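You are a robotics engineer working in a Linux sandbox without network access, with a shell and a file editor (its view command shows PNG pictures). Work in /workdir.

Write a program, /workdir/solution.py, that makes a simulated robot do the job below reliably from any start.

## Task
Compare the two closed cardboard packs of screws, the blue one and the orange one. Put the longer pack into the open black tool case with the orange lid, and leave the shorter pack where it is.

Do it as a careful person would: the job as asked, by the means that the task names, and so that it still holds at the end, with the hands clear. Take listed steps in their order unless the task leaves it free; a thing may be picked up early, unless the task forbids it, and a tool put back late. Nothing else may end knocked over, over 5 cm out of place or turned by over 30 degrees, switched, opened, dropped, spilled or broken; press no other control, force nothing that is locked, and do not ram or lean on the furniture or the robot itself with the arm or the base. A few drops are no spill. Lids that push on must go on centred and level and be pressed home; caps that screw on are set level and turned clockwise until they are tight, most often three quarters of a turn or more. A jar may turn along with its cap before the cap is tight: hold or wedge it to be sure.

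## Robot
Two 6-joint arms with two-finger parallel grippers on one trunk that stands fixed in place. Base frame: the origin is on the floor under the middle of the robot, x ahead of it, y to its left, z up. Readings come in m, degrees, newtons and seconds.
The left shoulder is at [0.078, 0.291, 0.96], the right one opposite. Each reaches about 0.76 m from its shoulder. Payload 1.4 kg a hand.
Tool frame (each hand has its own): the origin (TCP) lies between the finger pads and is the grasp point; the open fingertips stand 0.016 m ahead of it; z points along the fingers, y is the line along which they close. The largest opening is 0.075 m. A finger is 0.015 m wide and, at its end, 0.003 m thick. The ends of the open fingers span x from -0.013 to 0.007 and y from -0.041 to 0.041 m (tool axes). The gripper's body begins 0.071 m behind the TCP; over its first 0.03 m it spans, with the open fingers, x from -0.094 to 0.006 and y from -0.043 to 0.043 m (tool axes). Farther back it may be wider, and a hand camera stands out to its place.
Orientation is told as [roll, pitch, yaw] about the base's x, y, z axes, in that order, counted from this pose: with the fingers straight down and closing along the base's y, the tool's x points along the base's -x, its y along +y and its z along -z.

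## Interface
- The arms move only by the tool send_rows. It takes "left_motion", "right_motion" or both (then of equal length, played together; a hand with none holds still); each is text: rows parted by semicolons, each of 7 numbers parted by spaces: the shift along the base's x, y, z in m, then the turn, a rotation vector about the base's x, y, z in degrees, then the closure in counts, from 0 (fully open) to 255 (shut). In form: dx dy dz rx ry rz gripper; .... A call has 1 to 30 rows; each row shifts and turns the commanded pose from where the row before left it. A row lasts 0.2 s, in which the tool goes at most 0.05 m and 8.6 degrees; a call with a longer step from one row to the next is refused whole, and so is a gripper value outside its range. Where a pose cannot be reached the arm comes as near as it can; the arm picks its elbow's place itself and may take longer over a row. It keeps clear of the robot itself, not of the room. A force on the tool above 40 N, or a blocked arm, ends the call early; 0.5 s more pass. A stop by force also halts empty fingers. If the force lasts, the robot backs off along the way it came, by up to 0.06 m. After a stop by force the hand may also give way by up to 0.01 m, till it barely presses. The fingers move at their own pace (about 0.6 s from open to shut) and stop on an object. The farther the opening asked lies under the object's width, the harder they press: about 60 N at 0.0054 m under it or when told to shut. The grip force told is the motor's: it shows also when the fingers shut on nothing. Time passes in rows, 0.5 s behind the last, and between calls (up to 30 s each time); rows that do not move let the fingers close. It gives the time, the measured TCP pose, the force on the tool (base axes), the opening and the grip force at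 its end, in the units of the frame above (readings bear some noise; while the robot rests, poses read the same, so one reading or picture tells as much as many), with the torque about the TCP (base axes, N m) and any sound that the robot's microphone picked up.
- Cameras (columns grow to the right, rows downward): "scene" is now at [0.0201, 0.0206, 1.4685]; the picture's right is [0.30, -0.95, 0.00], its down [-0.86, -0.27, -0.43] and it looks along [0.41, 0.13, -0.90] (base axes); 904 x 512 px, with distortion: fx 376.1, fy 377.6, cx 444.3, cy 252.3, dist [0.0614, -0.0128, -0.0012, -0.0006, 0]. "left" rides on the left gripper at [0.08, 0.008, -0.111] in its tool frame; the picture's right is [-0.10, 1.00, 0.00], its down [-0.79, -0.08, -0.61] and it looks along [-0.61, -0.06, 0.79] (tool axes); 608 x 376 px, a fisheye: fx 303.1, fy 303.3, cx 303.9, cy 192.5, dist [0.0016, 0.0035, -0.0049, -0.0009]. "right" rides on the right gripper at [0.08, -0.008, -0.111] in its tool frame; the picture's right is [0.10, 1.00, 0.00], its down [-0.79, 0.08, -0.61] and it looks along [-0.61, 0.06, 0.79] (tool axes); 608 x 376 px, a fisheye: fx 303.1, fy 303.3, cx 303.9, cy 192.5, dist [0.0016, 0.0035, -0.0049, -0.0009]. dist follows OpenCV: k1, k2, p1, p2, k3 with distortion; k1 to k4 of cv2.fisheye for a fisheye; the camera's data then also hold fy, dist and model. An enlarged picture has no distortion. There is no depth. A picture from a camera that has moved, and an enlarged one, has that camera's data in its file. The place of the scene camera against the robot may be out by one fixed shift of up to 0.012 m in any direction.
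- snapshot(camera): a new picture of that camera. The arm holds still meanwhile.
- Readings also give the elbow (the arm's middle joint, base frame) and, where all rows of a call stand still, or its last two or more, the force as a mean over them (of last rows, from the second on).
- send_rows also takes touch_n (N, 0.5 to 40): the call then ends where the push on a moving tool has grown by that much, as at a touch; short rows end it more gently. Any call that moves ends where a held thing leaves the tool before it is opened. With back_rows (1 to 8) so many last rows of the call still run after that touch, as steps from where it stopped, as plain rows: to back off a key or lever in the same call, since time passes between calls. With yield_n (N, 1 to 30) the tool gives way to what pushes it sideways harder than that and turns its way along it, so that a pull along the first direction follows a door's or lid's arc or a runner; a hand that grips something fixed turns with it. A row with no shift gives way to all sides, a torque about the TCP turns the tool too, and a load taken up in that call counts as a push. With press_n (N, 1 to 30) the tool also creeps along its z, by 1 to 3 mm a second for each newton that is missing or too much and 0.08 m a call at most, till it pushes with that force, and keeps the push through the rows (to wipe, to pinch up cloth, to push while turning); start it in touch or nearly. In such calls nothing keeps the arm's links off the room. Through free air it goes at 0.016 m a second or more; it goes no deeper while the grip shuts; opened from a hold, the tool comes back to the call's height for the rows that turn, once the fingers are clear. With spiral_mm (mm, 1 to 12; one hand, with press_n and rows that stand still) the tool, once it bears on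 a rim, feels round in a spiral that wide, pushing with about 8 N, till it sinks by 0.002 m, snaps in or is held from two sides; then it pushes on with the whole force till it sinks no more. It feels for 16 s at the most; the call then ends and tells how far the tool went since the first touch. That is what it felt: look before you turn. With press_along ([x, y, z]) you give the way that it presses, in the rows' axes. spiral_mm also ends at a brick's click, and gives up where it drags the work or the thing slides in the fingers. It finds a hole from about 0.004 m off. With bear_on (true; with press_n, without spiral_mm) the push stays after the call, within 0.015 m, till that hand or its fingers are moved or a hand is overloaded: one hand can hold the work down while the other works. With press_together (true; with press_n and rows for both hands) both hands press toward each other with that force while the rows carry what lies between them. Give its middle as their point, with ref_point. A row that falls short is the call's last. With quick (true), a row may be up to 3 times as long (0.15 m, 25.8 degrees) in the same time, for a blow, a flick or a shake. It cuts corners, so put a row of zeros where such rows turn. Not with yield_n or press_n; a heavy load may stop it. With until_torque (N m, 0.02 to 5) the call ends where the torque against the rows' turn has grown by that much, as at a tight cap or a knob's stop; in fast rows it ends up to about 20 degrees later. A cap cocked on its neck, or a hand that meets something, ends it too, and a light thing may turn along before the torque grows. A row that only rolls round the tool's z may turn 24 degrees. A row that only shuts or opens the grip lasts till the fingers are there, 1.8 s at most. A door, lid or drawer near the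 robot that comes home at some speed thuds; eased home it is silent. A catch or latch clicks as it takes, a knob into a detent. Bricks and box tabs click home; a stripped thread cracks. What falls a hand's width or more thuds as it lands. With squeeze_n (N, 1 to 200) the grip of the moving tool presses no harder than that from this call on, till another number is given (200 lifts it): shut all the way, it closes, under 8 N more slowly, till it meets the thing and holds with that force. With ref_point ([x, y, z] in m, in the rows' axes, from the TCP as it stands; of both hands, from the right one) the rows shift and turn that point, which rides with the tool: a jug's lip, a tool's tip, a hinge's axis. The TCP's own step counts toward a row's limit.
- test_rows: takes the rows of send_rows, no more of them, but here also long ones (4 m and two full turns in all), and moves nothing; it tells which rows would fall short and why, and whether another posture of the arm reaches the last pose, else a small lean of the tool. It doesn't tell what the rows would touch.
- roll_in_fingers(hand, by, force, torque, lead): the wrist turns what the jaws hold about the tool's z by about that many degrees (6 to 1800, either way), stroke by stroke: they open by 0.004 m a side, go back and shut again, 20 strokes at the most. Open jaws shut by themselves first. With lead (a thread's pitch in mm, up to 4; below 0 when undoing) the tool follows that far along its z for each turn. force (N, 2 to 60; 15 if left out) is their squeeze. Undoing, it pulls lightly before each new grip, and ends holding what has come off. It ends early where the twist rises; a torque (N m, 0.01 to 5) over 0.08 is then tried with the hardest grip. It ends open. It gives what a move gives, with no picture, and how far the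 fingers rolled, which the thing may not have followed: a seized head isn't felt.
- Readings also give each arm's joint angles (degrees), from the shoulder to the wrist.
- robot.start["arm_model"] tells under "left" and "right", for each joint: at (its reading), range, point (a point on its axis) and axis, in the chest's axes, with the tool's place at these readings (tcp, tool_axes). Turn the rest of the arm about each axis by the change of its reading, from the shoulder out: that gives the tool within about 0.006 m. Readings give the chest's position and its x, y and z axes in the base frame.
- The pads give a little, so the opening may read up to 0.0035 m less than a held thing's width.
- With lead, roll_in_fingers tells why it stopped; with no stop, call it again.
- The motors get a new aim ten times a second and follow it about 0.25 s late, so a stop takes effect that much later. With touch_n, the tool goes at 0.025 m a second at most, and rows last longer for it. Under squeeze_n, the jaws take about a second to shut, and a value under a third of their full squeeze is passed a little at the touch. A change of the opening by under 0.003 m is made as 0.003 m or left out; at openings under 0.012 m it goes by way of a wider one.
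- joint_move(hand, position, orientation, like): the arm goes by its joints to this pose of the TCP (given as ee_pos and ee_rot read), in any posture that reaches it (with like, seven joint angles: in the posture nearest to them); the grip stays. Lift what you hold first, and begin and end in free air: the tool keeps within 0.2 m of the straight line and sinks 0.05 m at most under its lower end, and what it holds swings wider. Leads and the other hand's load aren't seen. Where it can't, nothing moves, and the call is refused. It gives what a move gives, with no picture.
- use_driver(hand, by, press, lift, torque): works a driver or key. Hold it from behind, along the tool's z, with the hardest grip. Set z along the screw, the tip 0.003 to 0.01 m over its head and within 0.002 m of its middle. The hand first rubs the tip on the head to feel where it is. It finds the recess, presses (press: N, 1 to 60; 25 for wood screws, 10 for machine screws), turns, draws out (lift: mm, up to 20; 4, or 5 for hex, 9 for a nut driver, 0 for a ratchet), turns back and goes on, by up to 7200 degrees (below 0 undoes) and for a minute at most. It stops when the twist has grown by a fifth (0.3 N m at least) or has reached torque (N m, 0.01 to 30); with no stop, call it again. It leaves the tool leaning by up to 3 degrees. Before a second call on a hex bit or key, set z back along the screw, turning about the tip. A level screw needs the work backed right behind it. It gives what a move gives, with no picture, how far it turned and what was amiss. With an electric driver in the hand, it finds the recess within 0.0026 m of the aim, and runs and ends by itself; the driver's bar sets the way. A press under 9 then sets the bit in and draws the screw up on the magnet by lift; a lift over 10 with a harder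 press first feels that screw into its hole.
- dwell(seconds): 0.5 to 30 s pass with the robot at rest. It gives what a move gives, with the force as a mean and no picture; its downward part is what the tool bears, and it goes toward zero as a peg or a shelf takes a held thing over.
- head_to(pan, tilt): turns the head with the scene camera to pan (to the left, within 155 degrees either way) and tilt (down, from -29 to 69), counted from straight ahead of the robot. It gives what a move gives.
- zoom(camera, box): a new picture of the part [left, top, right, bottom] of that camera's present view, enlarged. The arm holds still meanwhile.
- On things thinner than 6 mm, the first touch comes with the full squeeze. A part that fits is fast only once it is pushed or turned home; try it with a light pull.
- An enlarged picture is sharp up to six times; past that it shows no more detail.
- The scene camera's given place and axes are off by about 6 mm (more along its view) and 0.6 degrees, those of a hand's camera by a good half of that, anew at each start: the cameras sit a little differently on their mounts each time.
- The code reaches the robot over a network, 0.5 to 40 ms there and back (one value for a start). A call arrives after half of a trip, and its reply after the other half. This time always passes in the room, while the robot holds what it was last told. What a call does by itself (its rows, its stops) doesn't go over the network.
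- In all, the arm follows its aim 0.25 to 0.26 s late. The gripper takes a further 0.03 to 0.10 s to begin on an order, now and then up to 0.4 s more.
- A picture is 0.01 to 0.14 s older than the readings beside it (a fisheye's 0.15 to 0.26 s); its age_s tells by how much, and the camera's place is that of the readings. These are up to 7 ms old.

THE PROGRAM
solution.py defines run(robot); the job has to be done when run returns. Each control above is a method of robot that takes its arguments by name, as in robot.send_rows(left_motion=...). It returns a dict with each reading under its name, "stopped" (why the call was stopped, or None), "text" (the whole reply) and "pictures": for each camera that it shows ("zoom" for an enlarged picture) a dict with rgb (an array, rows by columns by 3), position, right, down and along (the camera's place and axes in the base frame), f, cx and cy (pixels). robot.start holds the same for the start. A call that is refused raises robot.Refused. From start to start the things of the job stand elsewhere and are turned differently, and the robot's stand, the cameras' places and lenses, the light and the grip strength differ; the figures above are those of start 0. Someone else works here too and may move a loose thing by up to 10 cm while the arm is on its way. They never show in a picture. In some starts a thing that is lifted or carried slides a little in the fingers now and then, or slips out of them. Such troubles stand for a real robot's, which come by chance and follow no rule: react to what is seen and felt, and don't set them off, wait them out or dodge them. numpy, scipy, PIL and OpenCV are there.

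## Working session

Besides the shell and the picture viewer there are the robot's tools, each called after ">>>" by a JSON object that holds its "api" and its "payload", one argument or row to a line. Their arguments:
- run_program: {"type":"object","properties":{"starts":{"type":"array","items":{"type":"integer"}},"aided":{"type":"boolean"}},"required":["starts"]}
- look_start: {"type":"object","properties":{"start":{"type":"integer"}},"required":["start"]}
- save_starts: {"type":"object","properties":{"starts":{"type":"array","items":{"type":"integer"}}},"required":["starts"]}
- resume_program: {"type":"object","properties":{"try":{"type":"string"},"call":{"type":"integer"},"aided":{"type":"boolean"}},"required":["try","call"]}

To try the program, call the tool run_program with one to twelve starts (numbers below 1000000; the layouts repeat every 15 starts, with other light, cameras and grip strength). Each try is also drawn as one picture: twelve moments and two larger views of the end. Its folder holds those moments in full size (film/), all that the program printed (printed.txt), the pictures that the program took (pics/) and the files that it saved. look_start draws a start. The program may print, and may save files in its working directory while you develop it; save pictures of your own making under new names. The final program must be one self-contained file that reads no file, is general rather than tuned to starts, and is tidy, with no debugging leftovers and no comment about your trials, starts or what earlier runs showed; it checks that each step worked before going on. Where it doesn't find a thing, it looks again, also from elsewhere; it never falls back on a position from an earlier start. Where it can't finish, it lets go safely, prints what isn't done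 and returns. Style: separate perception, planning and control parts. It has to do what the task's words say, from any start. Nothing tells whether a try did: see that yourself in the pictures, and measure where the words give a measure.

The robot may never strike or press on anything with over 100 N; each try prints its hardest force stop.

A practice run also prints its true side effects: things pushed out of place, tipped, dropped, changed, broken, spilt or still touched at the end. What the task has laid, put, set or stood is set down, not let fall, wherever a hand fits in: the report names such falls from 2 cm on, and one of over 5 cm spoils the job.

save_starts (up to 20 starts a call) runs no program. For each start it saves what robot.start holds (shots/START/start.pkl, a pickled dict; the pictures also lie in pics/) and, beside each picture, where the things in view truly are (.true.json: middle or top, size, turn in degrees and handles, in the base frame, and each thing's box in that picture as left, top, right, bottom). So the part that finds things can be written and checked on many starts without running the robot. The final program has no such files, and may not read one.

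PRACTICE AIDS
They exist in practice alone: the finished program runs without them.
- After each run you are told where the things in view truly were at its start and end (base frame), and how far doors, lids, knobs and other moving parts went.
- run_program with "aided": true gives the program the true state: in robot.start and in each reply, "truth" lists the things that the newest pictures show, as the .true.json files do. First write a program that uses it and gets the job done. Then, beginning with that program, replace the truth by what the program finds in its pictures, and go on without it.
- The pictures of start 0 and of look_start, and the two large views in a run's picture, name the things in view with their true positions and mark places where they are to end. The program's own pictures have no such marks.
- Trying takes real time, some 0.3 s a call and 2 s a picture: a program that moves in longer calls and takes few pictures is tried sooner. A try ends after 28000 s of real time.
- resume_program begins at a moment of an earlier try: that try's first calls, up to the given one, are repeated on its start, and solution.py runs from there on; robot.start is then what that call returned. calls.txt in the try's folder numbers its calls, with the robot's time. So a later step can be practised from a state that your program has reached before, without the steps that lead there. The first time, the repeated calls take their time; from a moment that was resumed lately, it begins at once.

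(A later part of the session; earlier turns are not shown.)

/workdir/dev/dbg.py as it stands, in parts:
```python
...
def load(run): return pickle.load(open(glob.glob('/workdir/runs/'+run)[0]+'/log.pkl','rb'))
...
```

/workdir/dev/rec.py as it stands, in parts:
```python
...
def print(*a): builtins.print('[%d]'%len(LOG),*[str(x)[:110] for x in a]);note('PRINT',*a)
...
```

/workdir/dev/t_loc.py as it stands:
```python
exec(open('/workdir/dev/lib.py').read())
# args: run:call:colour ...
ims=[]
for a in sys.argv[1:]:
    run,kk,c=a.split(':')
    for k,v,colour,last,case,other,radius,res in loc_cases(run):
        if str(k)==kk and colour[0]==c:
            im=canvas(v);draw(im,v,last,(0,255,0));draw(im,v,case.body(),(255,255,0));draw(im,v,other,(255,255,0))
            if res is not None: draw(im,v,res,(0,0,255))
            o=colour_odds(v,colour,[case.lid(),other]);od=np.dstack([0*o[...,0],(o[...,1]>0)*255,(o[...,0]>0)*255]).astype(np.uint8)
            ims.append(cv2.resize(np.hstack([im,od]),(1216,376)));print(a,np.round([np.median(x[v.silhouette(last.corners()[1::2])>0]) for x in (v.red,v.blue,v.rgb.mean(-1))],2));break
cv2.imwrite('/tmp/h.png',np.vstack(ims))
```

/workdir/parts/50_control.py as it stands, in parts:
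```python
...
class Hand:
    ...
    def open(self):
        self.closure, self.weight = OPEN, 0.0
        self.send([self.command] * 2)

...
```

```bash
cd /workdir; cat dev/lib.py; sed -n 1,400p runs/039_start313/debug.txt | awk '$0 ~ /^\[(7[0-9]|8[0-9]|9[0-9]|10[0-9])\]/' | cut -c1-220
```

```text
exec(open('/workdir/dev/dbg.py').read())
def unkeep(x):
    if isinstance(x,tuple) and x and x[0]=='Pose': return Pose(x[1],x[2])
    if isinstance(x,tuple) and x and x[0]=='Box': return Box(unkeep(x[1]),x[2])
    if isinstance(x,tuple) and x and x[0]=='Case': return Case(unkeep(x[1]))
    if isinstance(x,dict): return {k:unkeep(v) for k,v in x.items()}
    if isinstance(x,list): return [unkeep(v) for v in x]
    return x
def casts(S):
    v=View(S['pictures']['scene']);c={'scene':colour_cast(v,v.usable>0)}
    for h in SIDE: c[h]=gripper_cast(View(S['pictures'][h]),read_pose(S,h))
    return c
def held_cases(run):
    S,L,N=load(run);CA=casts(S)
    for n in N:
        if n[0]!='held_pack': continue
        k=n[1];res=unkeep(n[2]);colour,tool,pack=unkeep(n[3]);cam=L[k-1][1]['camera']
        v=View(pic(L,k),CA[cam]);v.camera=unkeep(n[4][0]);v.ignore_palm(tool)
        t=[x for x in (L[k-1][2].get('truth') or []) if x['name']=='screw box' and max(x['size'])>0.1]
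        yield k,v,colour,tool,pack,res,t[0] if t else None
def loc_cases(run):
    S,L,N=load(run);CA=casts(S)
    for n in N:
        if n[0]!='locate_pack': continue
        k=n[1];res=unkeep(n[2]);colour,last,case,other,radius=unkeep(n[3]);cam=L[k-1][1]['camera']
        v=View(pic(L,k),CA[cam]);v.camera=unkeep(n[4][0])
        if cam!='scene':
            r=last_reading(L,k);v0=View(pic(L,k));t0=read_pose(r,cam);t=v.camera@v0.camera.inverse()@t0
            v.ignore_hand(t.shifted(-t.R@camera_offset(v0,t0)) if r[cam+'_opening']>0.074 else t,r[cam+'_opening'])
        yield k,v,colour,last,case,other,radius,res
[70] refit_case 0.0s [695.   52.7 461.8] 134.9 sup 0.84
[71] held_pack 0.1s None
[71] register 0.1s None
[71] plan_spot 0.5s left case=True margin 14.0 grip [12.  -1.2 11.2] tilt 35 goal [599.7 131.9 501.5] yaw 135 lean 9
[72]    send l 3 lag [-0.   0.1  0.1 -0.3 -0.2  0.1] q74,64 tcp [591.9 139.5 663.9] miss [ 0.4 -0.1 -0.7] W5.0 Fz -2 op 56.7 30N  
[73]       TRUTH ('screw box', 0.101) [585. 140. 614.] -45.0 98
[73]    send l 5 lag [-0.1  0.4 -1.   0.  -0.2  0.1] q78,63 tcp [588.3 140.2 639.7] miss [ 4.  -0.8  1.9] W5.0 Fz -1 op 56.7 30N  
[74]       TRUTH ('screw box', 0.101) [589. 139. 592.] -45.0 98
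[74]    send l 5 lag [ 0.   0.2 -0.4 -0.3 -0.1  0.2] q83,58 tcp [592.2 140.5 617.7] miss [ 0.1 -1.1  1.6] W5.0 Fz -0 op 56.7 30N  
[75]       TRUTH ('screw box', 0.101) [587. 139. 569.] -45.0 98
[75]    send l 5 lag [ 0.   0.4 -1.  -0.1 -0.1  0.2] q87,55 tcp [591.1 139.5 595.4] miss [ 1.2 -0.1  1.7] W5.0 Fz -0 op 56.7 30N  
[76]       TRUTH ('screw box', 0.101) [590. 138. 549.] -45.0 98
[76]    send l 5 lag [-0.   0.4 -0.5 -0.4 -0.1  0.1] q92,49 tcp [594.  139.  575.1] miss [-1.7  0.4 -0.3] W5.0 Fz -0 op 56.7 31N  
[77]       TRUTH ('screw box', 0.101) [588. 139. 525.] -45.0 98
[77]    send l 5 lag [-0.  -0.3  0.3 -1.  -0.1  0.1] q98,43 tcp [592. 139. 550.] miss [0.3 0.4 2.5] W5.0 Fz -0 op 56.7 31N  
[78]       TRUTH ('screw box', 0.101) [589. 138. 506.] -45.0 98
[78]    send l 7 lag [ 0.1 -0.2  0.7 -0.8 -0.1  0. ] q105,33 tcp [595.3 139.6 530.2] miss [-3.  -0.2  0. ] W5.0 Fz -1 op 56.7 30N  
[79]       TRUTH ('screw box', 0.101) [587. 139. 501.] -45.0 98
[79]    send l 3 lag [-0.   0.1  0.1 -0.4 -0.1  0.1] q105,34 tcp [591.7 139.1 525.6] miss [0.6 0.3 0.1] W5.0 Fz 0 op 56.7 30N  
[80]       TRUTH ('screw box', 0.101) [586. 140. 494.] -45.0 98
[80]    send l 4 lag [ 0.1 -0.7  1.  -0.6 -0.1  0.1] q107,31 tcp [591.9 139.9 518.3] miss [ 0.4 -0.5  2.8] W5.0 Fz -2 op 56.7 30N  
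[81]       TRUTH ('screw box', 0.101) [588. 139. 494.] -45.0 98
[81]    send l 4 lag [-0.  -0.4  1.3 -0.9 -0.1  0.1] q109,27 tcp [594.6 137.9 517.7] miss [-2.3  1.5 -1.1] W5.0 Fz -6 op 56.7 29N  
[82]    send l 3 lag [ 0.1  0.2  0.8 -0.6  0.   0.1] q110,26 tcp [596.1 139.1 516.7] miss [-3.8  0.3 -4.7] W5.0 Fz -3 op 56.7 30N  
[83]       TRUTH ('screw box', 0.101) [590. 139. 493.] -45.0 98
[83]    send l 5 lag [ 0.   0.9 -2.1  1.4  0.2 -0.1] q109,28 tcp [594.8 138.2 516.1] miss [0.9 0.7 0.1] W0.0 Fz 3 op 56.7 30N  
[84]       TRUTH ('screw box', 0.101) [590. 141. 485.] -45.0 90
[84]    send l 2 lag [-0.1  0.9 -2.1  1.3  0.  -0.1] q109,28 tcp [594.4 138.4 516. ] miss [1.3 0.5 0.2] W0.0 Fz 4 op 74.5 0N  
[85]    send l 6 lag [ 0.1  0.1 -2.2  1.5  0.2 -0. ] q105,36 tcp [588.6 141.2 518.4] miss [ 5.8 -2.8  7.6] W0.0 Fz -1 op 74.5 0N  
[86]    send l 4 lag [-0.1  0.5 -1.9  1.4  0.2  0. ] q103,36 tcp [596.1 137.3 533.4] miss [-1.7  1.1  2.6] W0.0 Fz -4 op 74.5 0N  
[87]    send l 5 lag [-0.  -0.1 -0.2  0.3  0.1  0. ] q100,40 tcp [596.9 137.1 544.3] miss [-2.5  1.3  1.7] W0.0 Fz -9 op 74.5 0N  
[88]    send l 5 lag [ 0.1 -0.5  0.3 -0.   0.2 -0. ] q97,44 tcp [595.  139.1 553. ] miss [-0.6 -0.7  3. ] W0.0 Fz -4 op 74.5 0N  
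[89]    send l 4 lag [-0.1 -0.3 -0.2  0.3  0.2  0. ] q94,48 tcp [594.3 137.9 563.2] miss [0.1 0.5 2.8] W0.0 Fz -5 op 74.5 0N  
[90]    send l 5 lag [ 0.1  0.1 -0.8  0.8  0.2 -0. ] q89,54 tcp [594.6 139.5 587.4] miss [-0.2 -1.1 -1. ] W0.0 Fz -4 op 74.5 0N  
[91]    send l 5 lag [-0.1  0.  -0.6  0.6  0.2  0. ] q84,58 tcp [594.8 137.9 611. ] miss [-0.4  0.5 -1.3] W0.0 Fz -4 op 74.5 0N  
[92]    send l 5 lag [ 0.1 -0.2 -0.3  0.6  0.1  0.1] q80,61 tcp [596.2 138.9 634.1] miss [-1.8 -0.5 -1.2] W0.0 Fz -3 op 74.5 0N  
[93] register 0.2s shift [1.7 0.7 0.6] twist [-0.3 -0.7  0. ] case [697.5  52.8 457.6] 134.6 support ['87 0.66', '0 0.00', '49 0.33']
[93] locate_pack 0.0s blue None
[93] locate_pack 0.0s blue None
[93] locate_pack 2.0s orange None
[93] plan_route 0.0s ok
[94]    send l 16 lag [-0.1  0.1  0.   0.4  0.   0. ] q15,90 tcp [355.7 437.2 980.1] miss [-1.6  0.  -0.2] W0.0 Fz -0 op 74.5 0N  
[96] refit_case 0.0s [697.2  51.8 457.8] 134.9 sup 0.75
[96] find_case 0.0s [697.2  51.8 457.8] 134.9
[97] refit_case 0.0s [698.8  51.6 457. ] 134.9 sup 0.74
[98] locate_pack 0.0s blue [595.5 362.5 498.9] yaw 135.8 lean 0.2 moved [ 0.7 -1.5  1. ] sup 0.85 sh 0.52
[98] locate_pack 0.1s orange None
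[99] locate_pack 0.0s blue [595.6 362.8 498.2] yaw 135.9 lean 0.1 moved [ 0.8 -1.1  0.4] sup 0.89 sh 0.37
[99] locate_pack 7.5s orange None
[99] plan_view 0.1s [547.7 163.4 680.3]
[99] plan_route 0.0s ok
[100]    send l 15 lag [-0.3  0.2 -0.9  0.4 -0.2 -0.1] q82,41 tcp [544.7 162.2 678.2] miss [2.9 1.2 2. ] W0.0 Fz 2 op 74.5 0N  
[101] register 0.5s shift [-1.6  2.7 -1.9] twist [ 0.1 -0.5 -0.8] case [697.1  52.6 457.2] 134.7 support ['105 0.82', '32 0.94', '102 0.15']
[101] locate_pack 0.0s blue [595.3 363.9 498.5] yaw 135.8 lean 0.0 moved [-0.  -0.   0.2] sup 0.94 sh 0.27
[101] locate_pack 2.0s orange None
[101] plan_view 0.1s [389.9 159.5 638.9]
[101] plan_route 0.0s ok
[102]    send l 15 lag [-0.4  0.2 -0.1  0.2 -0.2 -0.3] q15,90 tcp [353.4 438.3 978.6] miss [-0.9  1.6 -0.6] W0.0 Fz 1 op 74.5 0N  
[103] plan_route 1.1s ok
[104]    send r 21 lag [-0.1 -0.4  0.4  0.1  0.1  0.2] q88,42 tcp [389.5 159.7 636.6] miss [ 0.4 -0.2  2.3] W0.0 Fz 4 op 74.9 0N  
[105] register 0.5s shift [  9.7 -10.6   0.2] twist [-3.   0.6  1.4] case [696.8  52.5 456.8] 134.6 support ['178 0.95', '69 0.80', '84 0.01']
[105] locate_pack 0.0s blue None
[105] locate_pack 1.9s blue None
[105] locate_pack 0.0s orange None
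[105] plan_route 1.1s ok
[106]    send r 21 lag [ 0.   0.8 -0.3  0.1  0.  -0.3] q14,90 tcp [ 356.6 -444.1  969.3] miss [ 1.  -0.7 -2.8] W0.0 Fz 0 op 74.9 0N  
[106] plan_route 0.0s ok
[107]    send l 7 lag [ 0.1 -0.3  0.   0.1  0.3 -0.1] q25,95 tcp [333.6 305.  918.1] miss [0.1 0.7 1.6] W0.0 Fz 0 op 74.5 0N  
[108] register 0.5s shift [-0.2 -4.9 -5.6] twist [-0.7 -0.6  0.4] case [697.3  52.9 457.4] 134.5 support ['80 0.93', '32 0.91', '30 0.07']
[108] locate_pack 0.0s blue [594.3 364.4 498.4] yaw 134.9 lean 0.0 moved [-0.1 -0.3 -0. ] sup 0.75 sh 0.28
[108] locate_pack 1.8s orange None
[108] plan_route 0.0s ok
[109]    send l 7 lag [ 0.  -0.2 -1.   0.4  0.3 -0.1] q25,96 tcp [281.2 148.  910.1] miss [ 3.6 -1.5  4.1] W0.0 Fz 1 op 74.5 0N  
```

```bash
cd /workdir; OMP_NUM_THREADS=1 python dev/t_loc.py 039_start313:93:o 039_start313:98:o 039_start313:101:o 039_start313:108:o; sed -n 1,400p runs/039_start313/debug.txt | awk '$0 ~ /^\[(3[4-9]|4[0-9]|5[0-9]|6[0-9]|14[3-7])\]/' | cut -c1-200 | grep -v TRUTH | head -70
```

```text
039_start313:93:o [ 0.11 -0.16 52.  ]
039_start313:98:o [ 0.21 -0.19 86.67]
039_start313:101:o [ 0.13 -0.18 37.67]
039_start313:108:o [ 0.09 -0.12 45.  ]
[34]    send l 5 lag [0.  2.3 0.6 0.9 0.1 0.2] q64,76 tcp [559.1 230.9 693. ] miss [-19.    2.9 -21.4] W5.5 Fz -1 op 0.0 15N  
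[34] PRINT Setback: DROPPED at 15 of 31, tcp [559.1 230.9 693. ]
[36]    send l 2 lag [0. 0. 0. 0. 0. 0.] q64,76 tcp [559.1 230.7 693.2] miss [ 0.2  0.3 -0.1] W0.0 Fz -2 op 74.5 0N  
[37] plan_route 0.0s ok
[38]    send l 13 lag [-0.1  0.7 -0.3 -0.2 -0.2 -0.2] q14,90 tcp [351.8 435.5 979.3] miss [ 2.   1.3 -2.4] W0.0 Fz 2 op 74.5 0N  
[40] refit_case 0.0s [698.4  51.2 456.7] 135.1 sup 0.72
[40] find_case 0.0s [698.4  51.2 456.7] 135.1
[41] refit_case 0.0s [698.1  52.1 457.8] 134.7 sup 0.80
[42] locate_pack 0.1s blue [594.5 361.9 500.4] yaw 135.7 lean 0.2 moved [ 0.1 -1.   0.1] sup 0.79 sh 0.52
[42] locate_pack 2.0s orange None
[43] locate_pack 0.0s blue [594.5 362.3 500.2] yaw 135.7 lean 0.1 moved [ 0.1 -0.6 -0.1] sup 0.83 sh 0.37
[43] locate_pack 7.6s orange [534.3 283.5 485.7] yaw -168.5 lean 2.0 moved [-27.8  55.1   0.8] sup 0.87 sh 0.16
[43] choose_plan 2.0s left case=True margin 14.0 grip [ 9.9 -0.  13.4] tilt 40 goal [601.4 131.4 501.2] yaw 136 lean 10
[43] plan_route 0.0s ok
[44]    send l 14 lag [ 0.3  0.3 -0.1 -0.5  0.3  0.2] q64,106 tcp [468.  266.4 616.4] miss [ 0.9 -1.6 -1.2] W0.0 Fz 2 op 74.5 0N  
[46] refit_case 0.0s [698.4  51.3 456.7] 135.1 sup 0.72
[46] find_case 0.0s [698.4  51.3 456.7] 135.1
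[47] refit_case 0.0s [696.1  52.4 460.3] 134.8 sup 0.82
[48] register 0.6s shift [-0.9  0.   3. ] twist [-3.6 -0.1 -0.3] case [699.1  52.1 457.3] 134.5 support ['158 0.84', '75 0.85', '91 0.65']
[48] locate_pack 0.0s blue None
[48] locate_pack 4.2s blue [597.6 366.2 497.2] yaw 135.7 lean 2.8 moved [ 3.3  1.8 -2.6] sup 0.88 sh 0.18
[48] locate_pack 2.2s orange [527.7 279.3 498.7] yaw -169.0 lean 0.1 moved [-6.6 -3.  13.7] sup 0.88 sh 0.32
[48] choose_plan 2.1s left case=True margin 14.0 grip [10.7 -0.  13.5] tilt 35 goal [601.  132.1 500.1] yaw 135 lean 8
[48] plan_route 0.0s ok
[49]    send l 4 lag [ 0.2  0.  -0.2 -0.2  0.   0.3] q75,106 tcp [477.4 272.  566.8] miss [ 1.9 -2.3  0.3] W0.0 Fz 3 op 74.5 0N  
[50] register 0.6s shift [ 0.6  0.2 -0.2] twist [-0.   0.2  0.3] case [698.4  52.7 457.2] 134.5 support ['150 0.76', '82 0.83', '116 0.67']
[50] locate_pack 0.0s blue None
[50] locate_pack 2.1s blue None
[50] locate_pack 2.1s orange [527.9 279.7 502.6] yaw -167.8 lean 0.8 moved [-0.2  1.   2.4] sup 0.73 sh 0.54
[51]    send l 4 lag [ 0.2 -0.3  0.4 -0.1  0.4  0.2] q77,103 tcp [487.7 268.7 560.1] miss [-2.4  1.6  0.9] W0.0 Fz 3 op 74.5 0N  
[52]    send l 4 lag [ 0.  -0.1 -0.3  0.2  0.2  0. ] q79,101 tcp [488.9 270.3 552.7] miss [1.2 1.1 1.4] W0.0 Fz 3 op 74.5 0N  
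[53] register 0.6s shift [ 0.3 -1.7 -0.2] twist [-0.   0.1 -0.2] case [698.1  53.4 457.6] 134.5 support ['147 0.70', '79 0.77', '132 0.85']
[53] locate_pack 0.0s blue None
[53] locate_pack 0.0s blue None
[53] locate_pack 2.2s orange [527.7 279.7 502.5] yaw -167.8 lean 1.4 moved [-0.3 -0.1 -0.2] sup 0.82 sh 0.60
[54]    send l 4 lag [ 0.1 -0.   0.1 -0.2  0.   0.2] q80,99 tcp [496.1 273.3 547.8] miss [-1.9 -1.  -0.8] W0.0 Fz 3 op 74.5 0N  
[55]    send l 3 lag [-0.   0.  -0.3  0.2  0.   0.1] q82,97 tcp [499.3 272.8 541. ] miss [-0.6  0.5 -0.3] W0.0 Fz 3 op 74.5 0N  
[56]    send l 4 lag [-0.1 -0.1  0.  -0.  -0.1 -0.2] q84,95 tcp [504.4 273.1 534.9] miss [-1.1  1.2 -0.4] W0.0 Fz 4 op 74.5 0N  
[57]    send l 4 lag [-0.1 -0.3  0.2  0.  -0.2 -0.2] q85,92 tcp [508.4 275.1 527.4] miss [-0.6  0.2  0.8] W0.0 Fz 3 op 74.5 0N  
[58]    send l 4 lag [-0.1 -0.1 -0.2  0.2 -0.2 -0.2] q87,90 tcp [511.3 277.  521.2] miss [ 1.  -0.7  0.8] W0.0 Fz 3 op 74.5 0N  
[59]    send l 4 lag [-0.  -0.1 -0.3  0.3 -0.2 -0.2] q88,88 tcp [516.3 277.7 515.3] miss [ 0.5 -0.4  0.4] W0.0 Fz 3 op 74.5 0N  
[60]    send l 5 lag [ 0.1 -0.1 -0.1  0.   0.4  0.1] q88,87 tcp [515.6 277.2 514.4] miss [0.9 0.3 1.1] W0.0 Fz 4 op 56.7 30N  
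[61]    send l 7 lag [ 0.1 -0.4  0.3  0.3 -0.2  0.3] q78,96 tcp [517.  278.9 563.1] miss [-1.4 -1.7  1.3] W5.3 Fz -9 op 56.7 31N  
[62] held_pack 0.0s grip [11.2 -0.5 13.1] -> [12.  -1.2 11.2] turned 0.4 sup 0.84 sh 0.81
[62] register 0.2s shift [-1.3  1.2 -0.2] twist [-0.   0.3 -0.2] case [698.4  53.2 457.9] 134.6 support ['50 0.98', '62 0.90']
[64] refit_case 0.0s [696.3  53.5 458.5] 134.5 sup 0.83
[64] find_case 0.0s [696.3  53.5 458.5] 134.5
[65] refit_case 0.0s [695.7  52.5 461.1] 134.9 sup 0.81
[65] plan_spot 0.5s left case=True margin 14.0 grip [12.  -1.2 11.2] tilt 35 goal [599.7 131.9 501.5] yaw 135 lean 9
[65] plan_route 1.4s ok
[66]    send l 17 lag [-0.1  0.5 -0.1  0.2 -0.3 -0.2] q74,65 tcp [594.7 138.1 667.4] miss [-2.4  1.3 -4.2] W5.8 Fz -1 op 56.7 31N  
[67]    send l 3 lag [-0.   0.1 -0.  -0.3 -0.2  0.1] q74,65 tcp [591.8 139.6 664. ] miss [ 0.5 -0.2 -0.8] W5.0 Fz -1 op 56.7 30N  
[69] refit_case 0.0s [697.6  51.3 458.7] 135.0 sup 0.72
[69] find_case 0.0s [697.6  51.3 458.7] 135.0
[143]    send l 14 lag [-0.2  0.3 -0.7  0.4 -0.2  0. ] q82,41 tcp [547.7 166.5 679.2] miss [1.1 1.  0.5] W0.0 Fz 1 op 74.5 0N  
[144] register 0.5s shift [3.3 6.6 7. ] twist [ 1.3 -0.5 -0.3] case [698.9  53.8 459. ] 134.3 support ['104 0.84', '39 0.74', '73 0.27']
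[144] locate_pack 0.0s blue None
[144] locate_pack 2.0s blue [591.8 361.3 512.9] yaw 136.2 lean 5.5 moved [-12.5  -3.7  27.5] sup 0.88 sh 0.21
[144] locate_pack 2.0s orange None
[144] plan_view 0.1s [385.8 158.4 641.5]
[144] plan_route 0.0s ok
[145]    send l 14 lag [ 0.2  0.4 -0.3  0.7  0.   0.2] q15,90 tcp [356.4 442.5 980.4] miss [-1.1 -1.6 -0.7] W0.0 Fz 1 op 74.5 0N  
[145] plan_route 1.1s ok
[146]    send r 21 lag [0. 0. 0. 0. 0. 0.] q62,75 tcp [317.  -13.4 738.6] miss [-0.3  0.  -0.2] W0.0 Fz 3 op 74.9 0N  
[146] PRINT Setback: the right arm did not get to its aim
[146] plan_route 1.1s ok
[147]    send r 15 lag [ 0.  -0.5 -0.2  1.8 -0.2  0. ] q16,90 tcp [ 369.8 -447.1  968.5] miss [-5.8  3.5  4.2] W0.0 Fz 1 op 74.9 0N  
```

View /tmp/h.png

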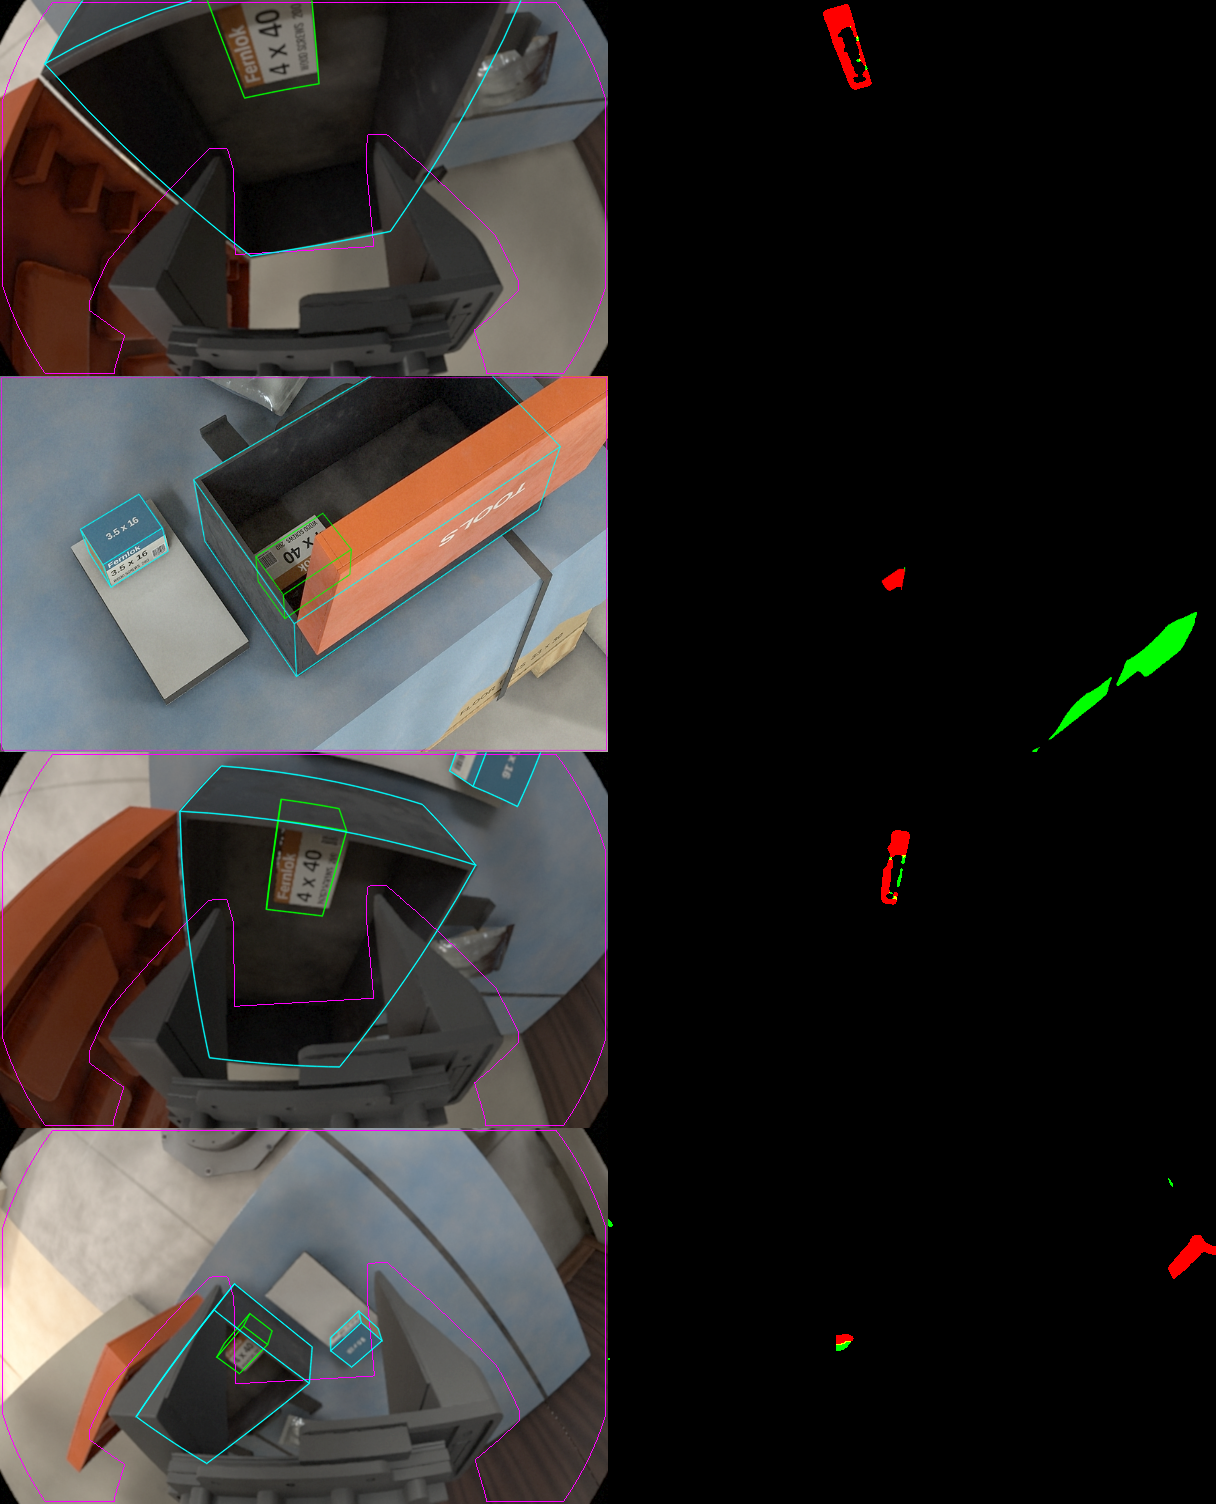

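```bash
cd /workdir; cat dev/dbg.py; cat > /tmp/q.py <<'E'
exec(open('/workdir/dev/lib.py').read())
S,L,N=load('039_start313')
for k in (104,146,199,210):
    print(k,L[k-1][0],{a:b for a,b in L[k-1][1].items() if 'motion' not in a});print(L[k-1][2]['text'][:900]);print(L[k-1][2]['stopped'])
E
python /tmp/q.py; cat parts/50_control.py
```

```text
import sys;sys.path.insert(0,'/workdir/dev')
exec(open('/workdir/dev/p0.py').read())
from data import *
from truth import layout
np.set_printoptions(precision=3,suppress=True,linewidth=170)
def mkview(c,last,cam):
    v=View(c)
    if cam=='scene': return v
    v.tool=Pose(np.array(last[cam+'_ee_pos']),Rotation.from_euler('xyz',last[cam+'_ee_rot'],degrees=True).as_matrix()@FINGERS_DOWN)
    v.camera=v.camera.shifted(v.tool.R@camera_offset(v,v.tool));v.ignore_hand(v.tool,last[cam+'_opening'])
    return v
def yawof(P,per=360): return (np.degrees(np.arctan2(P.R[1,0],P.R[0,0]))+per/2)%per-per/2
def canvas(v,g=0.7):
    im=(255*(v.rgb[...,::-1]/255)**g).astype(np.uint8).copy()
    cs,_=cv2.findContours(v.usable,cv2.RETR_LIST,cv2.CHAIN_APPROX_NONE);cv2.drawContours(im,cs,-1,(255,0,255),1);return im
def draw(im,v,b,col):
    V=b.corners();e=b.local(v.eye)
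    for i in range(8):
        for k,bit in enumerate((4,2,1)):
            if not i&bit and any(SIGNS[i,j]*e[j]>b.half[j] for j in range(3) if j!=k):
                cv2.polylines(im,[np.round(np.clip(v.project(np.linspace(V[i],V[i|bit],12)),-3e3,3e3)*16).astype(np.int32)],False,col,1,cv2.LINE_AA,4)
def truth(s):
    l=layout(s)
    return Case(level_pose(l['case'],l['yaw'])),Box(level_pose(l['orange'],-np.pi/4),np.array([.0505,.03,.029])),Box(level_pose(l['blue'],-np.pi/4),np.array([.0425,.03,.025]))
def run_of(s): return glob.glob('/workdir/runs/00[78]_start%d'%s)[0]
import pickle
def load(run): return pickle.load(open(glob.glob('/workdir/runs/'+run)[0]+'/log.pkl','rb'))
def pic(L,n): return list(L[n-1][2]['pictures'].values())[0]
def last_reading(L,n):
    return [r for _,_,r in L[:n] if 'left_ee_pos' in r][-1]
104 send_rows {}
time_s: 197.4
left_ee_pos: [0.3487, 0.4326, 0.967]
left_ee_rot: [0.2, -5.3, 25.0]
left_wrist_force: [1.1, -0.5, 0.4]
left_mean force: [2.36, 0.48, -0.07]
left_moment: [0.05, -0.02, -0.02]
left_opening: 0.0745
left_grasp_force: 0.0
left_joint angles: [-24.6, 14.7, 0.0, 90.2, 69.8, 90.2, 0.3]
left_elbow: [0.139, 0.3359, 1.215]
right_ee_pos: [0.3895, 0.1597, 0.6366]
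right_ee_rot: [0.1, -45.5, -9.1]
right_wrist_force: [-2.6, -7.0, 3.8]
right_mean force: [-5.02, -10.51, 5.16]
right_moment: [0.01, 0.0, 0.0]
right_opening: 0.0749
right_grasp_force: 0.1
right_joint angles: [62.9, 88.4, 0.0, 41.8, 32.2, 132.7, 65.0]
right_elbow: [0.1899, -0.047, 0.9671]
right joints allow a turn about the tool's z of: [50.0, -20.0]
chest position: [-0.0001, -0.0001, 0.96]
chest axes: [[1.0, 0.0, 0.0], [0.0, 1.0, 0.0], [0.0, 0.0, 1.0]]
head pan, tilt: [9.9, 57.9]
None
146 send_rows {}
time_s: 328.9
left_ee_pos: [0.3487, 0.4358, 0.967]
left_ee_rot: [0.0, -5.8, 25.0]
left_wrist_force: [3.2, 1.5, 1.0]
left_moment: [0.06, -0.04, -0.03]
left_opening: 0.0745
left_grasp_force: 0.1
left_joint angles: [-25.2, 14.6, 0.0, 90.4, 69.3, 90.0, -0.2]
left_elbow: [0.1379, 0.3373, 1.2161]
right_ee_pos: [0.3009, -0.004, 0.7322]
right_ee_rot: [-32.3, -13.9, 15.6]
right_wrist_force: [-3.7, -6.5, 2.8]
right_moment: [-0.01, 0.05, 0.04]
right_opening: 0.0749
right_grasp_force: 0.0
right_joint angles: [59.6, 61.6, 0.0, 74.6, 59.2, 121.7, 52.3]
right_elbow: [0.188, -0.0831, 1.086]
right hand out of reach, approached as far as the arm can: row 14 (row 14: the arm would meet the robot's body; short by 0.011 m and 2.0 degrees)
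right joints allow a turn about the tool's z of: [0.0, -180.0]
chest position: [-0.0001, -0.0001, 0.96]
chest axes: [[1.0, 0.0, 0.0], [0.0, 1.0, 0.0], [0.0, 0.0, 1.0]]
head
None
199 send_rows {}
time_s: 500.4
left_ee_pos: [0.3465, 0.4323, 0.9677]
left_ee_rot: [-0.1, -5.4, 24.9]
left_wrist_force: [3.6, 1.1, 1.6]
left_moment: [0.04, -0.02, 0.03]
left_opening: 0.0745
left_grasp_force: 0.0
left_joint angles: [-24.8, 14.2, 0.0, 90.7, 69.7, 89.9, 0.1]
left_elbow: [0.137, 0.336, 1.2159]
right_ee_pos: [0.2995, -0.0023, 0.7238]
right_ee_rot: [-31.7, -12.7, 17.6]
right_wrist_force: [-3.3, -6.5, 2.7]
right_moment: [0.0, 0.11, 0.03]
right_opening: 0.0749
right_grasp_force: 0.0
right_joint angles: [59.7, 62.2, 0.0, 75.3, 56.9, 121.0, 49.7]
right_elbow: [0.188, -0.081, 1.083]
right hand out of reach, approached as far as the arm can: row 14 (row 14: the arm would meet the robot's body; short by 0.006 m and 1.0 degrees)
right joints allow a turn about the tool's z of: [60.0, -170.0]
chest position: [-0.0001, -0.0001, 0.96]
chest axes: [[1.0, 0.0, 0.0], [0.0, 1.0, 0.0], [0.0, 0.0, 1.0]]
head pa
None
210 send_rows {}
time_s: 529.8
left_ee_pos: [0.3456, 0.4365, 0.9668]
left_ee_rot: [0.0, -5.6, 25.2]
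left_wrist_force: [3.6, 1.7, 1.2]
left_moment: [0.07, 0.01, -0.01]
left_opening: 0.0745
left_grasp_force: 0.0
left_joint angles: [-25.5, 14.2, 0.0, 90.8, 69.4, 90.0, -0.4]
left_elbow: [0.1372, 0.337, 1.216]
right_ee_pos: [0.3007, 0.0021, 0.7242]
right_ee_rot: [-30.6, -13.4, 17.4]
right_wrist_force: [-2.2, -4.2, 2.7]
right_moment: [-0.03, 0.12, 0.03]
right_opening: 0.0749
right_grasp_force: 0.0
right_joint angles: [59.8, 61.9, 0.0, 75.2, 56.1, 120.7, 49.7]
right_elbow: [0.1872, -0.081, 1.084]
right hand out of reach, approached as far as the arm can: row 14 (row 14: the arm would meet the robot's body; short by 0.004 m and 1.0 degrees)
right joints allow a turn about the tool's z of: [60.0, -170.0]
chest position: [-0.0001, -0.0001, 0.96]
chest axes: [[1.0, 0.0, 0.0], [0.0, 1.0, 0.0], [0.0, 0.0, 1.0]]
head 
None


# ======================================================================================
# Control
# ======================================================================================

SQUEEZE = 30.0              # newtons; firm enough for the weight, and well under what dents a carton
OPEN, SHUT = 0, 255
ROW_SHIFT, ROW_TURN, MOST_ROWS = 0.04, np.radians(7.5), 30


class Setback(Exception):
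    """A step did not work, and things have to be looked at afresh."""


def read_pose(reply, hand):
    axes = Rotation.from_euler("xyz", reply[hand + "_ee_rot"], degrees=True).as_matrix()
    return Pose(np.array(reply[hand + "_ee_pos"], float), axes @ FINGERS_DOWN)


class Head:
    """The scene camera. The things' places are kept as it sees them, and the arms are fitted in."""

    def __init__(self, robot):
        self.robot, self.view = robot, View(robot.start["pictures"]["scene"])
        self.cast = colour_cast(self.view, self.view.usable > 0)

    def look(self, pan, tilt):
        self.robot.head_to(pan=pan, tilt=tilt)
        self.view = View(self.robot.snapshot(camera="scene")["pictures"]["scene"], self.cast)
        return self.view

    def zoom(self, point, radius):
        """An enlarged picture of what lies round a point."""
        size = np.array([self.view.width, self.view.height])
        half = size * min(radius / self.view.pixel_size(point) / size[1], 0.49)
        middle = np.clip(self.view.project(point), half, size - half)
        box = [int(value) for value in np.concatenate([middle - half, middle + half])]
        return View(self.robot.zoom(camera="scene", box=box)["pictures"]["zoom"], self.cast)


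class Hand:
    """An arm with its gripper and camera.

    The joints are soft and have friction, so the command is led ahead of the joints that are aimed at.
    """

    def __init__(self, robot, name):
        self.robot, self.name, self.arm = robot, name, Arm(name)
        self.reply, self.closure = robot.start, OPEN
        self.weight = 0.0           # what the hand is thought to bear
        self.lose_track()
        view, tool = View(robot.start["pictures"][name]), read_pose(robot.start, name)
        self.mount = tool.inverse() @ view.camera
        self.camera_shifts = [camera_offset(view, tool)]
        self.cast = gripper_cast(view, tool)

    def lose_track(self):
        """At the start, and after a stop or a row that fell short, the command lies about where the arm stands."""
        self.command = self.aim = self.joints
        self.anchored = False
        self.drag = np.zeros(6)     # the lead that overcomes friction
        self.borne = 0.0            # the weight that the command allows for
        self.trim = np.zeros(3)     # what the readings have shown to be missing beyond both

    def anchor(self):
        """Makes sure of the robot's command by giving it as a whole pose. Only for free air."""
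        if self.anchored:
            return
        self.command = unlocked(self.command)
        tool = tool_pose(self.name, self.command)
        angles = Rotation.from_matrix(tool.R @ FINGERS_DOWN).as_euler("xyz", degrees=True)
        with suppress(self.robot.Refused):
            self.reply = self.robot.joint_move(hand=self.name, position=tool.p.tolist(), orientation=angles.tolist(),
                                               like=np.insert(self.command, 2, 0.0).tolist())
            self.anchored = not self.reply["stopped"]

    @property
    def joints(self):
        return np.delete(np.array(self.reply[self.name + "_joint angles"], float), 2)

    @property
    def tool(self):
        return self.arm.placed(read_pose(self.reply, self.name))

    @property
    def opening(self):
        return self.reply[self.name + "_opening"]

    def send(self, commands, **options):
        """Leads the command through these joint angles, a row each, and lets the arm come to rest."""
        commands = np.vstack([self.command, *commands, commands[-1], commands[-1]])
        for first in range(0, len(commands) - 1, MOST_ROWS):
            part = commands[first:first + MOST_ROWS + 1]
            tools = tool_pose(self.name, part)
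            turns = Rotation.from_matrix(tools.R[1:] @ transposed(tools.R[:-1])).as_rotvec(degrees=True)
            rows = [" ".join(f"{value:.6f}" for value in row) + f" {self.closure}"
                    for row in np.hstack([np.diff(tools.p, axis=0), turns])]
            try:
                self.reply = self.robot.send_rows(**{self.name + "_motion": ";".join(rows)}, **options)
            except self.robot.Refused as refusal:
                self.aim = self.joints
                raise Setback(f"a move of the {self.name} arm was refused: {refusal}") from None
            self.command = part[-1]
            if self.reply["stopped"]:
                self.lose_track()
                raise Setback(f"the {self.name} arm {self.reply['stopped']}")
            if "out of reach" in self.reply["text"]:
                self.lose_track()
                return

    def paced(self, path, pace):
        """Rows along a path of joint angles that ease in and out; pace 1 is about the fastest that rows allow."""
        tools = tool_pose(self.name, path)
        steps = np.maximum.reduce([np.linalg.norm(np.diff(tools.p, axis=0), axis=1) / ROW_SHIFT,
                                   angle_between(tools.R[1:], tools.R[:-1]) / ROW_TURN,
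                                   np.radians(np.abs(np.diff(path, axis=0)).max(1)) / (1.5 * ROW_TURN)])
        gone = np.concatenate([[0.0], np.cumsum(steps + 1e-9)])
        count = int(gone[-1] / pace) + 3
        speeds = np.minimum(np.minimum(np.arange(1, count + 1), np.arange(count, 0, -1)), 3.0)
        marks = np.cumsum(speeds) / speeds.sum() * gone[-1]
        return np.column_stack([np.interp(marks, gone, joint) for joint in path.T])

    def follow(self, path, pace=1.0):
        """Moves the joints along a path that begins at their present aim."""
        aims = self.paced(path, pace)
        weights = np.interp(np.arange(len(aims)), [-1, 2], [self.borne, self.weight])[:, None]
        commands = aims + weights * give(self.name, aims)
        for aim, command in zip(aims, commands):
            self.drag = np.clip(self.drag + 8.0 * (aim - self.aim), -FRICTION, FRICTION)
            self.aim = aim
            command += self.drag
        self.borne = self.weight
        self.send(np.clip(unlocked(commands), JOINT_LOW + 1.0, JOINT_HIGH - 1.0))

    def glide(self, tool, pace=0.4):
        """A straight move. Gives what is left between the tool and that pose."""
        start, end = self.arm.tool(self.aim), self.arm.within_reach(tool.shifted(self.trim))
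        share = np.linspace(0, 1, 12)[:, None]
        twist = Rotation.from_matrix(end.R @ start.R.T).as_rotvec()
        self.follow(self.arm.solve(start.nudged(share * (end.p - start.p), share * twist))[0], pace)
        return tool.p - self.tool.p

    def creep(self, tool, way, step, slack):
        """Comes to a pose in steps along a direction, and keeps to that line by the readings.

        Tells whether it got there: it stops where something holds the tool back by more than slack.
        """
        self.trim = self.arm.tool(self.aim).p - self.tool.p
        distance = max((tool.p - self.tool.p) @ way, 1e-6)
        for left in np.linspace(distance, 0.0, int(distance / step) + 2)[1:]:
            miss = self.glide(tool.shifted(-left * way), 0.2)
            if miss @ way > slack:
                return False
            self.trim = self.trim + 0.6 * (miss - (miss @ way) * way)
        return True

    def weigh(self):
        """Corrects the weight by how far the tool hangs below its aim. Only for free air."""
        aimed = self.arm.tool(self.aim).p[2]
        each_newton = self.arm.tool(self.aim + give(self.name, self.aim)).p[2] - aimed
        self.weight = float(np.clip(self.borne + (aimed - self.tool.p[2]) / each_newton, 0.0, 14.0))

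    def ease_off(self):
        """Hands the weight over to what lies below, so that the hand stays where it is when it lets go."""
        for _ in range(3):
            height = self.tool.p[2]
            self.aim, self.drag, self.trim = self.joints, np.zeros(6), np.zeros(3)
            self.weight = self.borne = 0.0
            with suppress(Setback):     # a stop, too, leaves the command where the arm stands
                self.send(np.linspace(self.command, unlocked(self.aim), 6)[1:])
            if self.tool.p[2] > height - 0.004:
                return

    def shut(self):
        self.closure = SHUT
        self.send([self.command] * 5, squeeze_n=SQUEEZE)

    def open(self):
        self.closure, self.weight = OPEN, 0.0
        self.send([self.command] * 2)

    def wait(self):
        self.reply = self.robot.dwell(seconds=1.0)

    def look(self):
        """A picture from the hand's camera and the tool's pose, both placed by all that is known of the hand."""
        view = View(self.robot.snapshot(camera=self.name)["pictures"][self.name], self.cast)
        tool = self.arm.placed(view.camera @ self.mount.inverse())
        view.camera = tool @ self.mount
        if self.opening > FULL_OPENING - 0.001 and len(self.camera_shifts) < 3:
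            self.camera_shifts.append(camera_offset(view, tool))
        view.camera = view.camera.shifted(tool.R @ np.median(self.camera_shifts, axis=0))
        view.ignore_palm(tool)
        return view, tool
```

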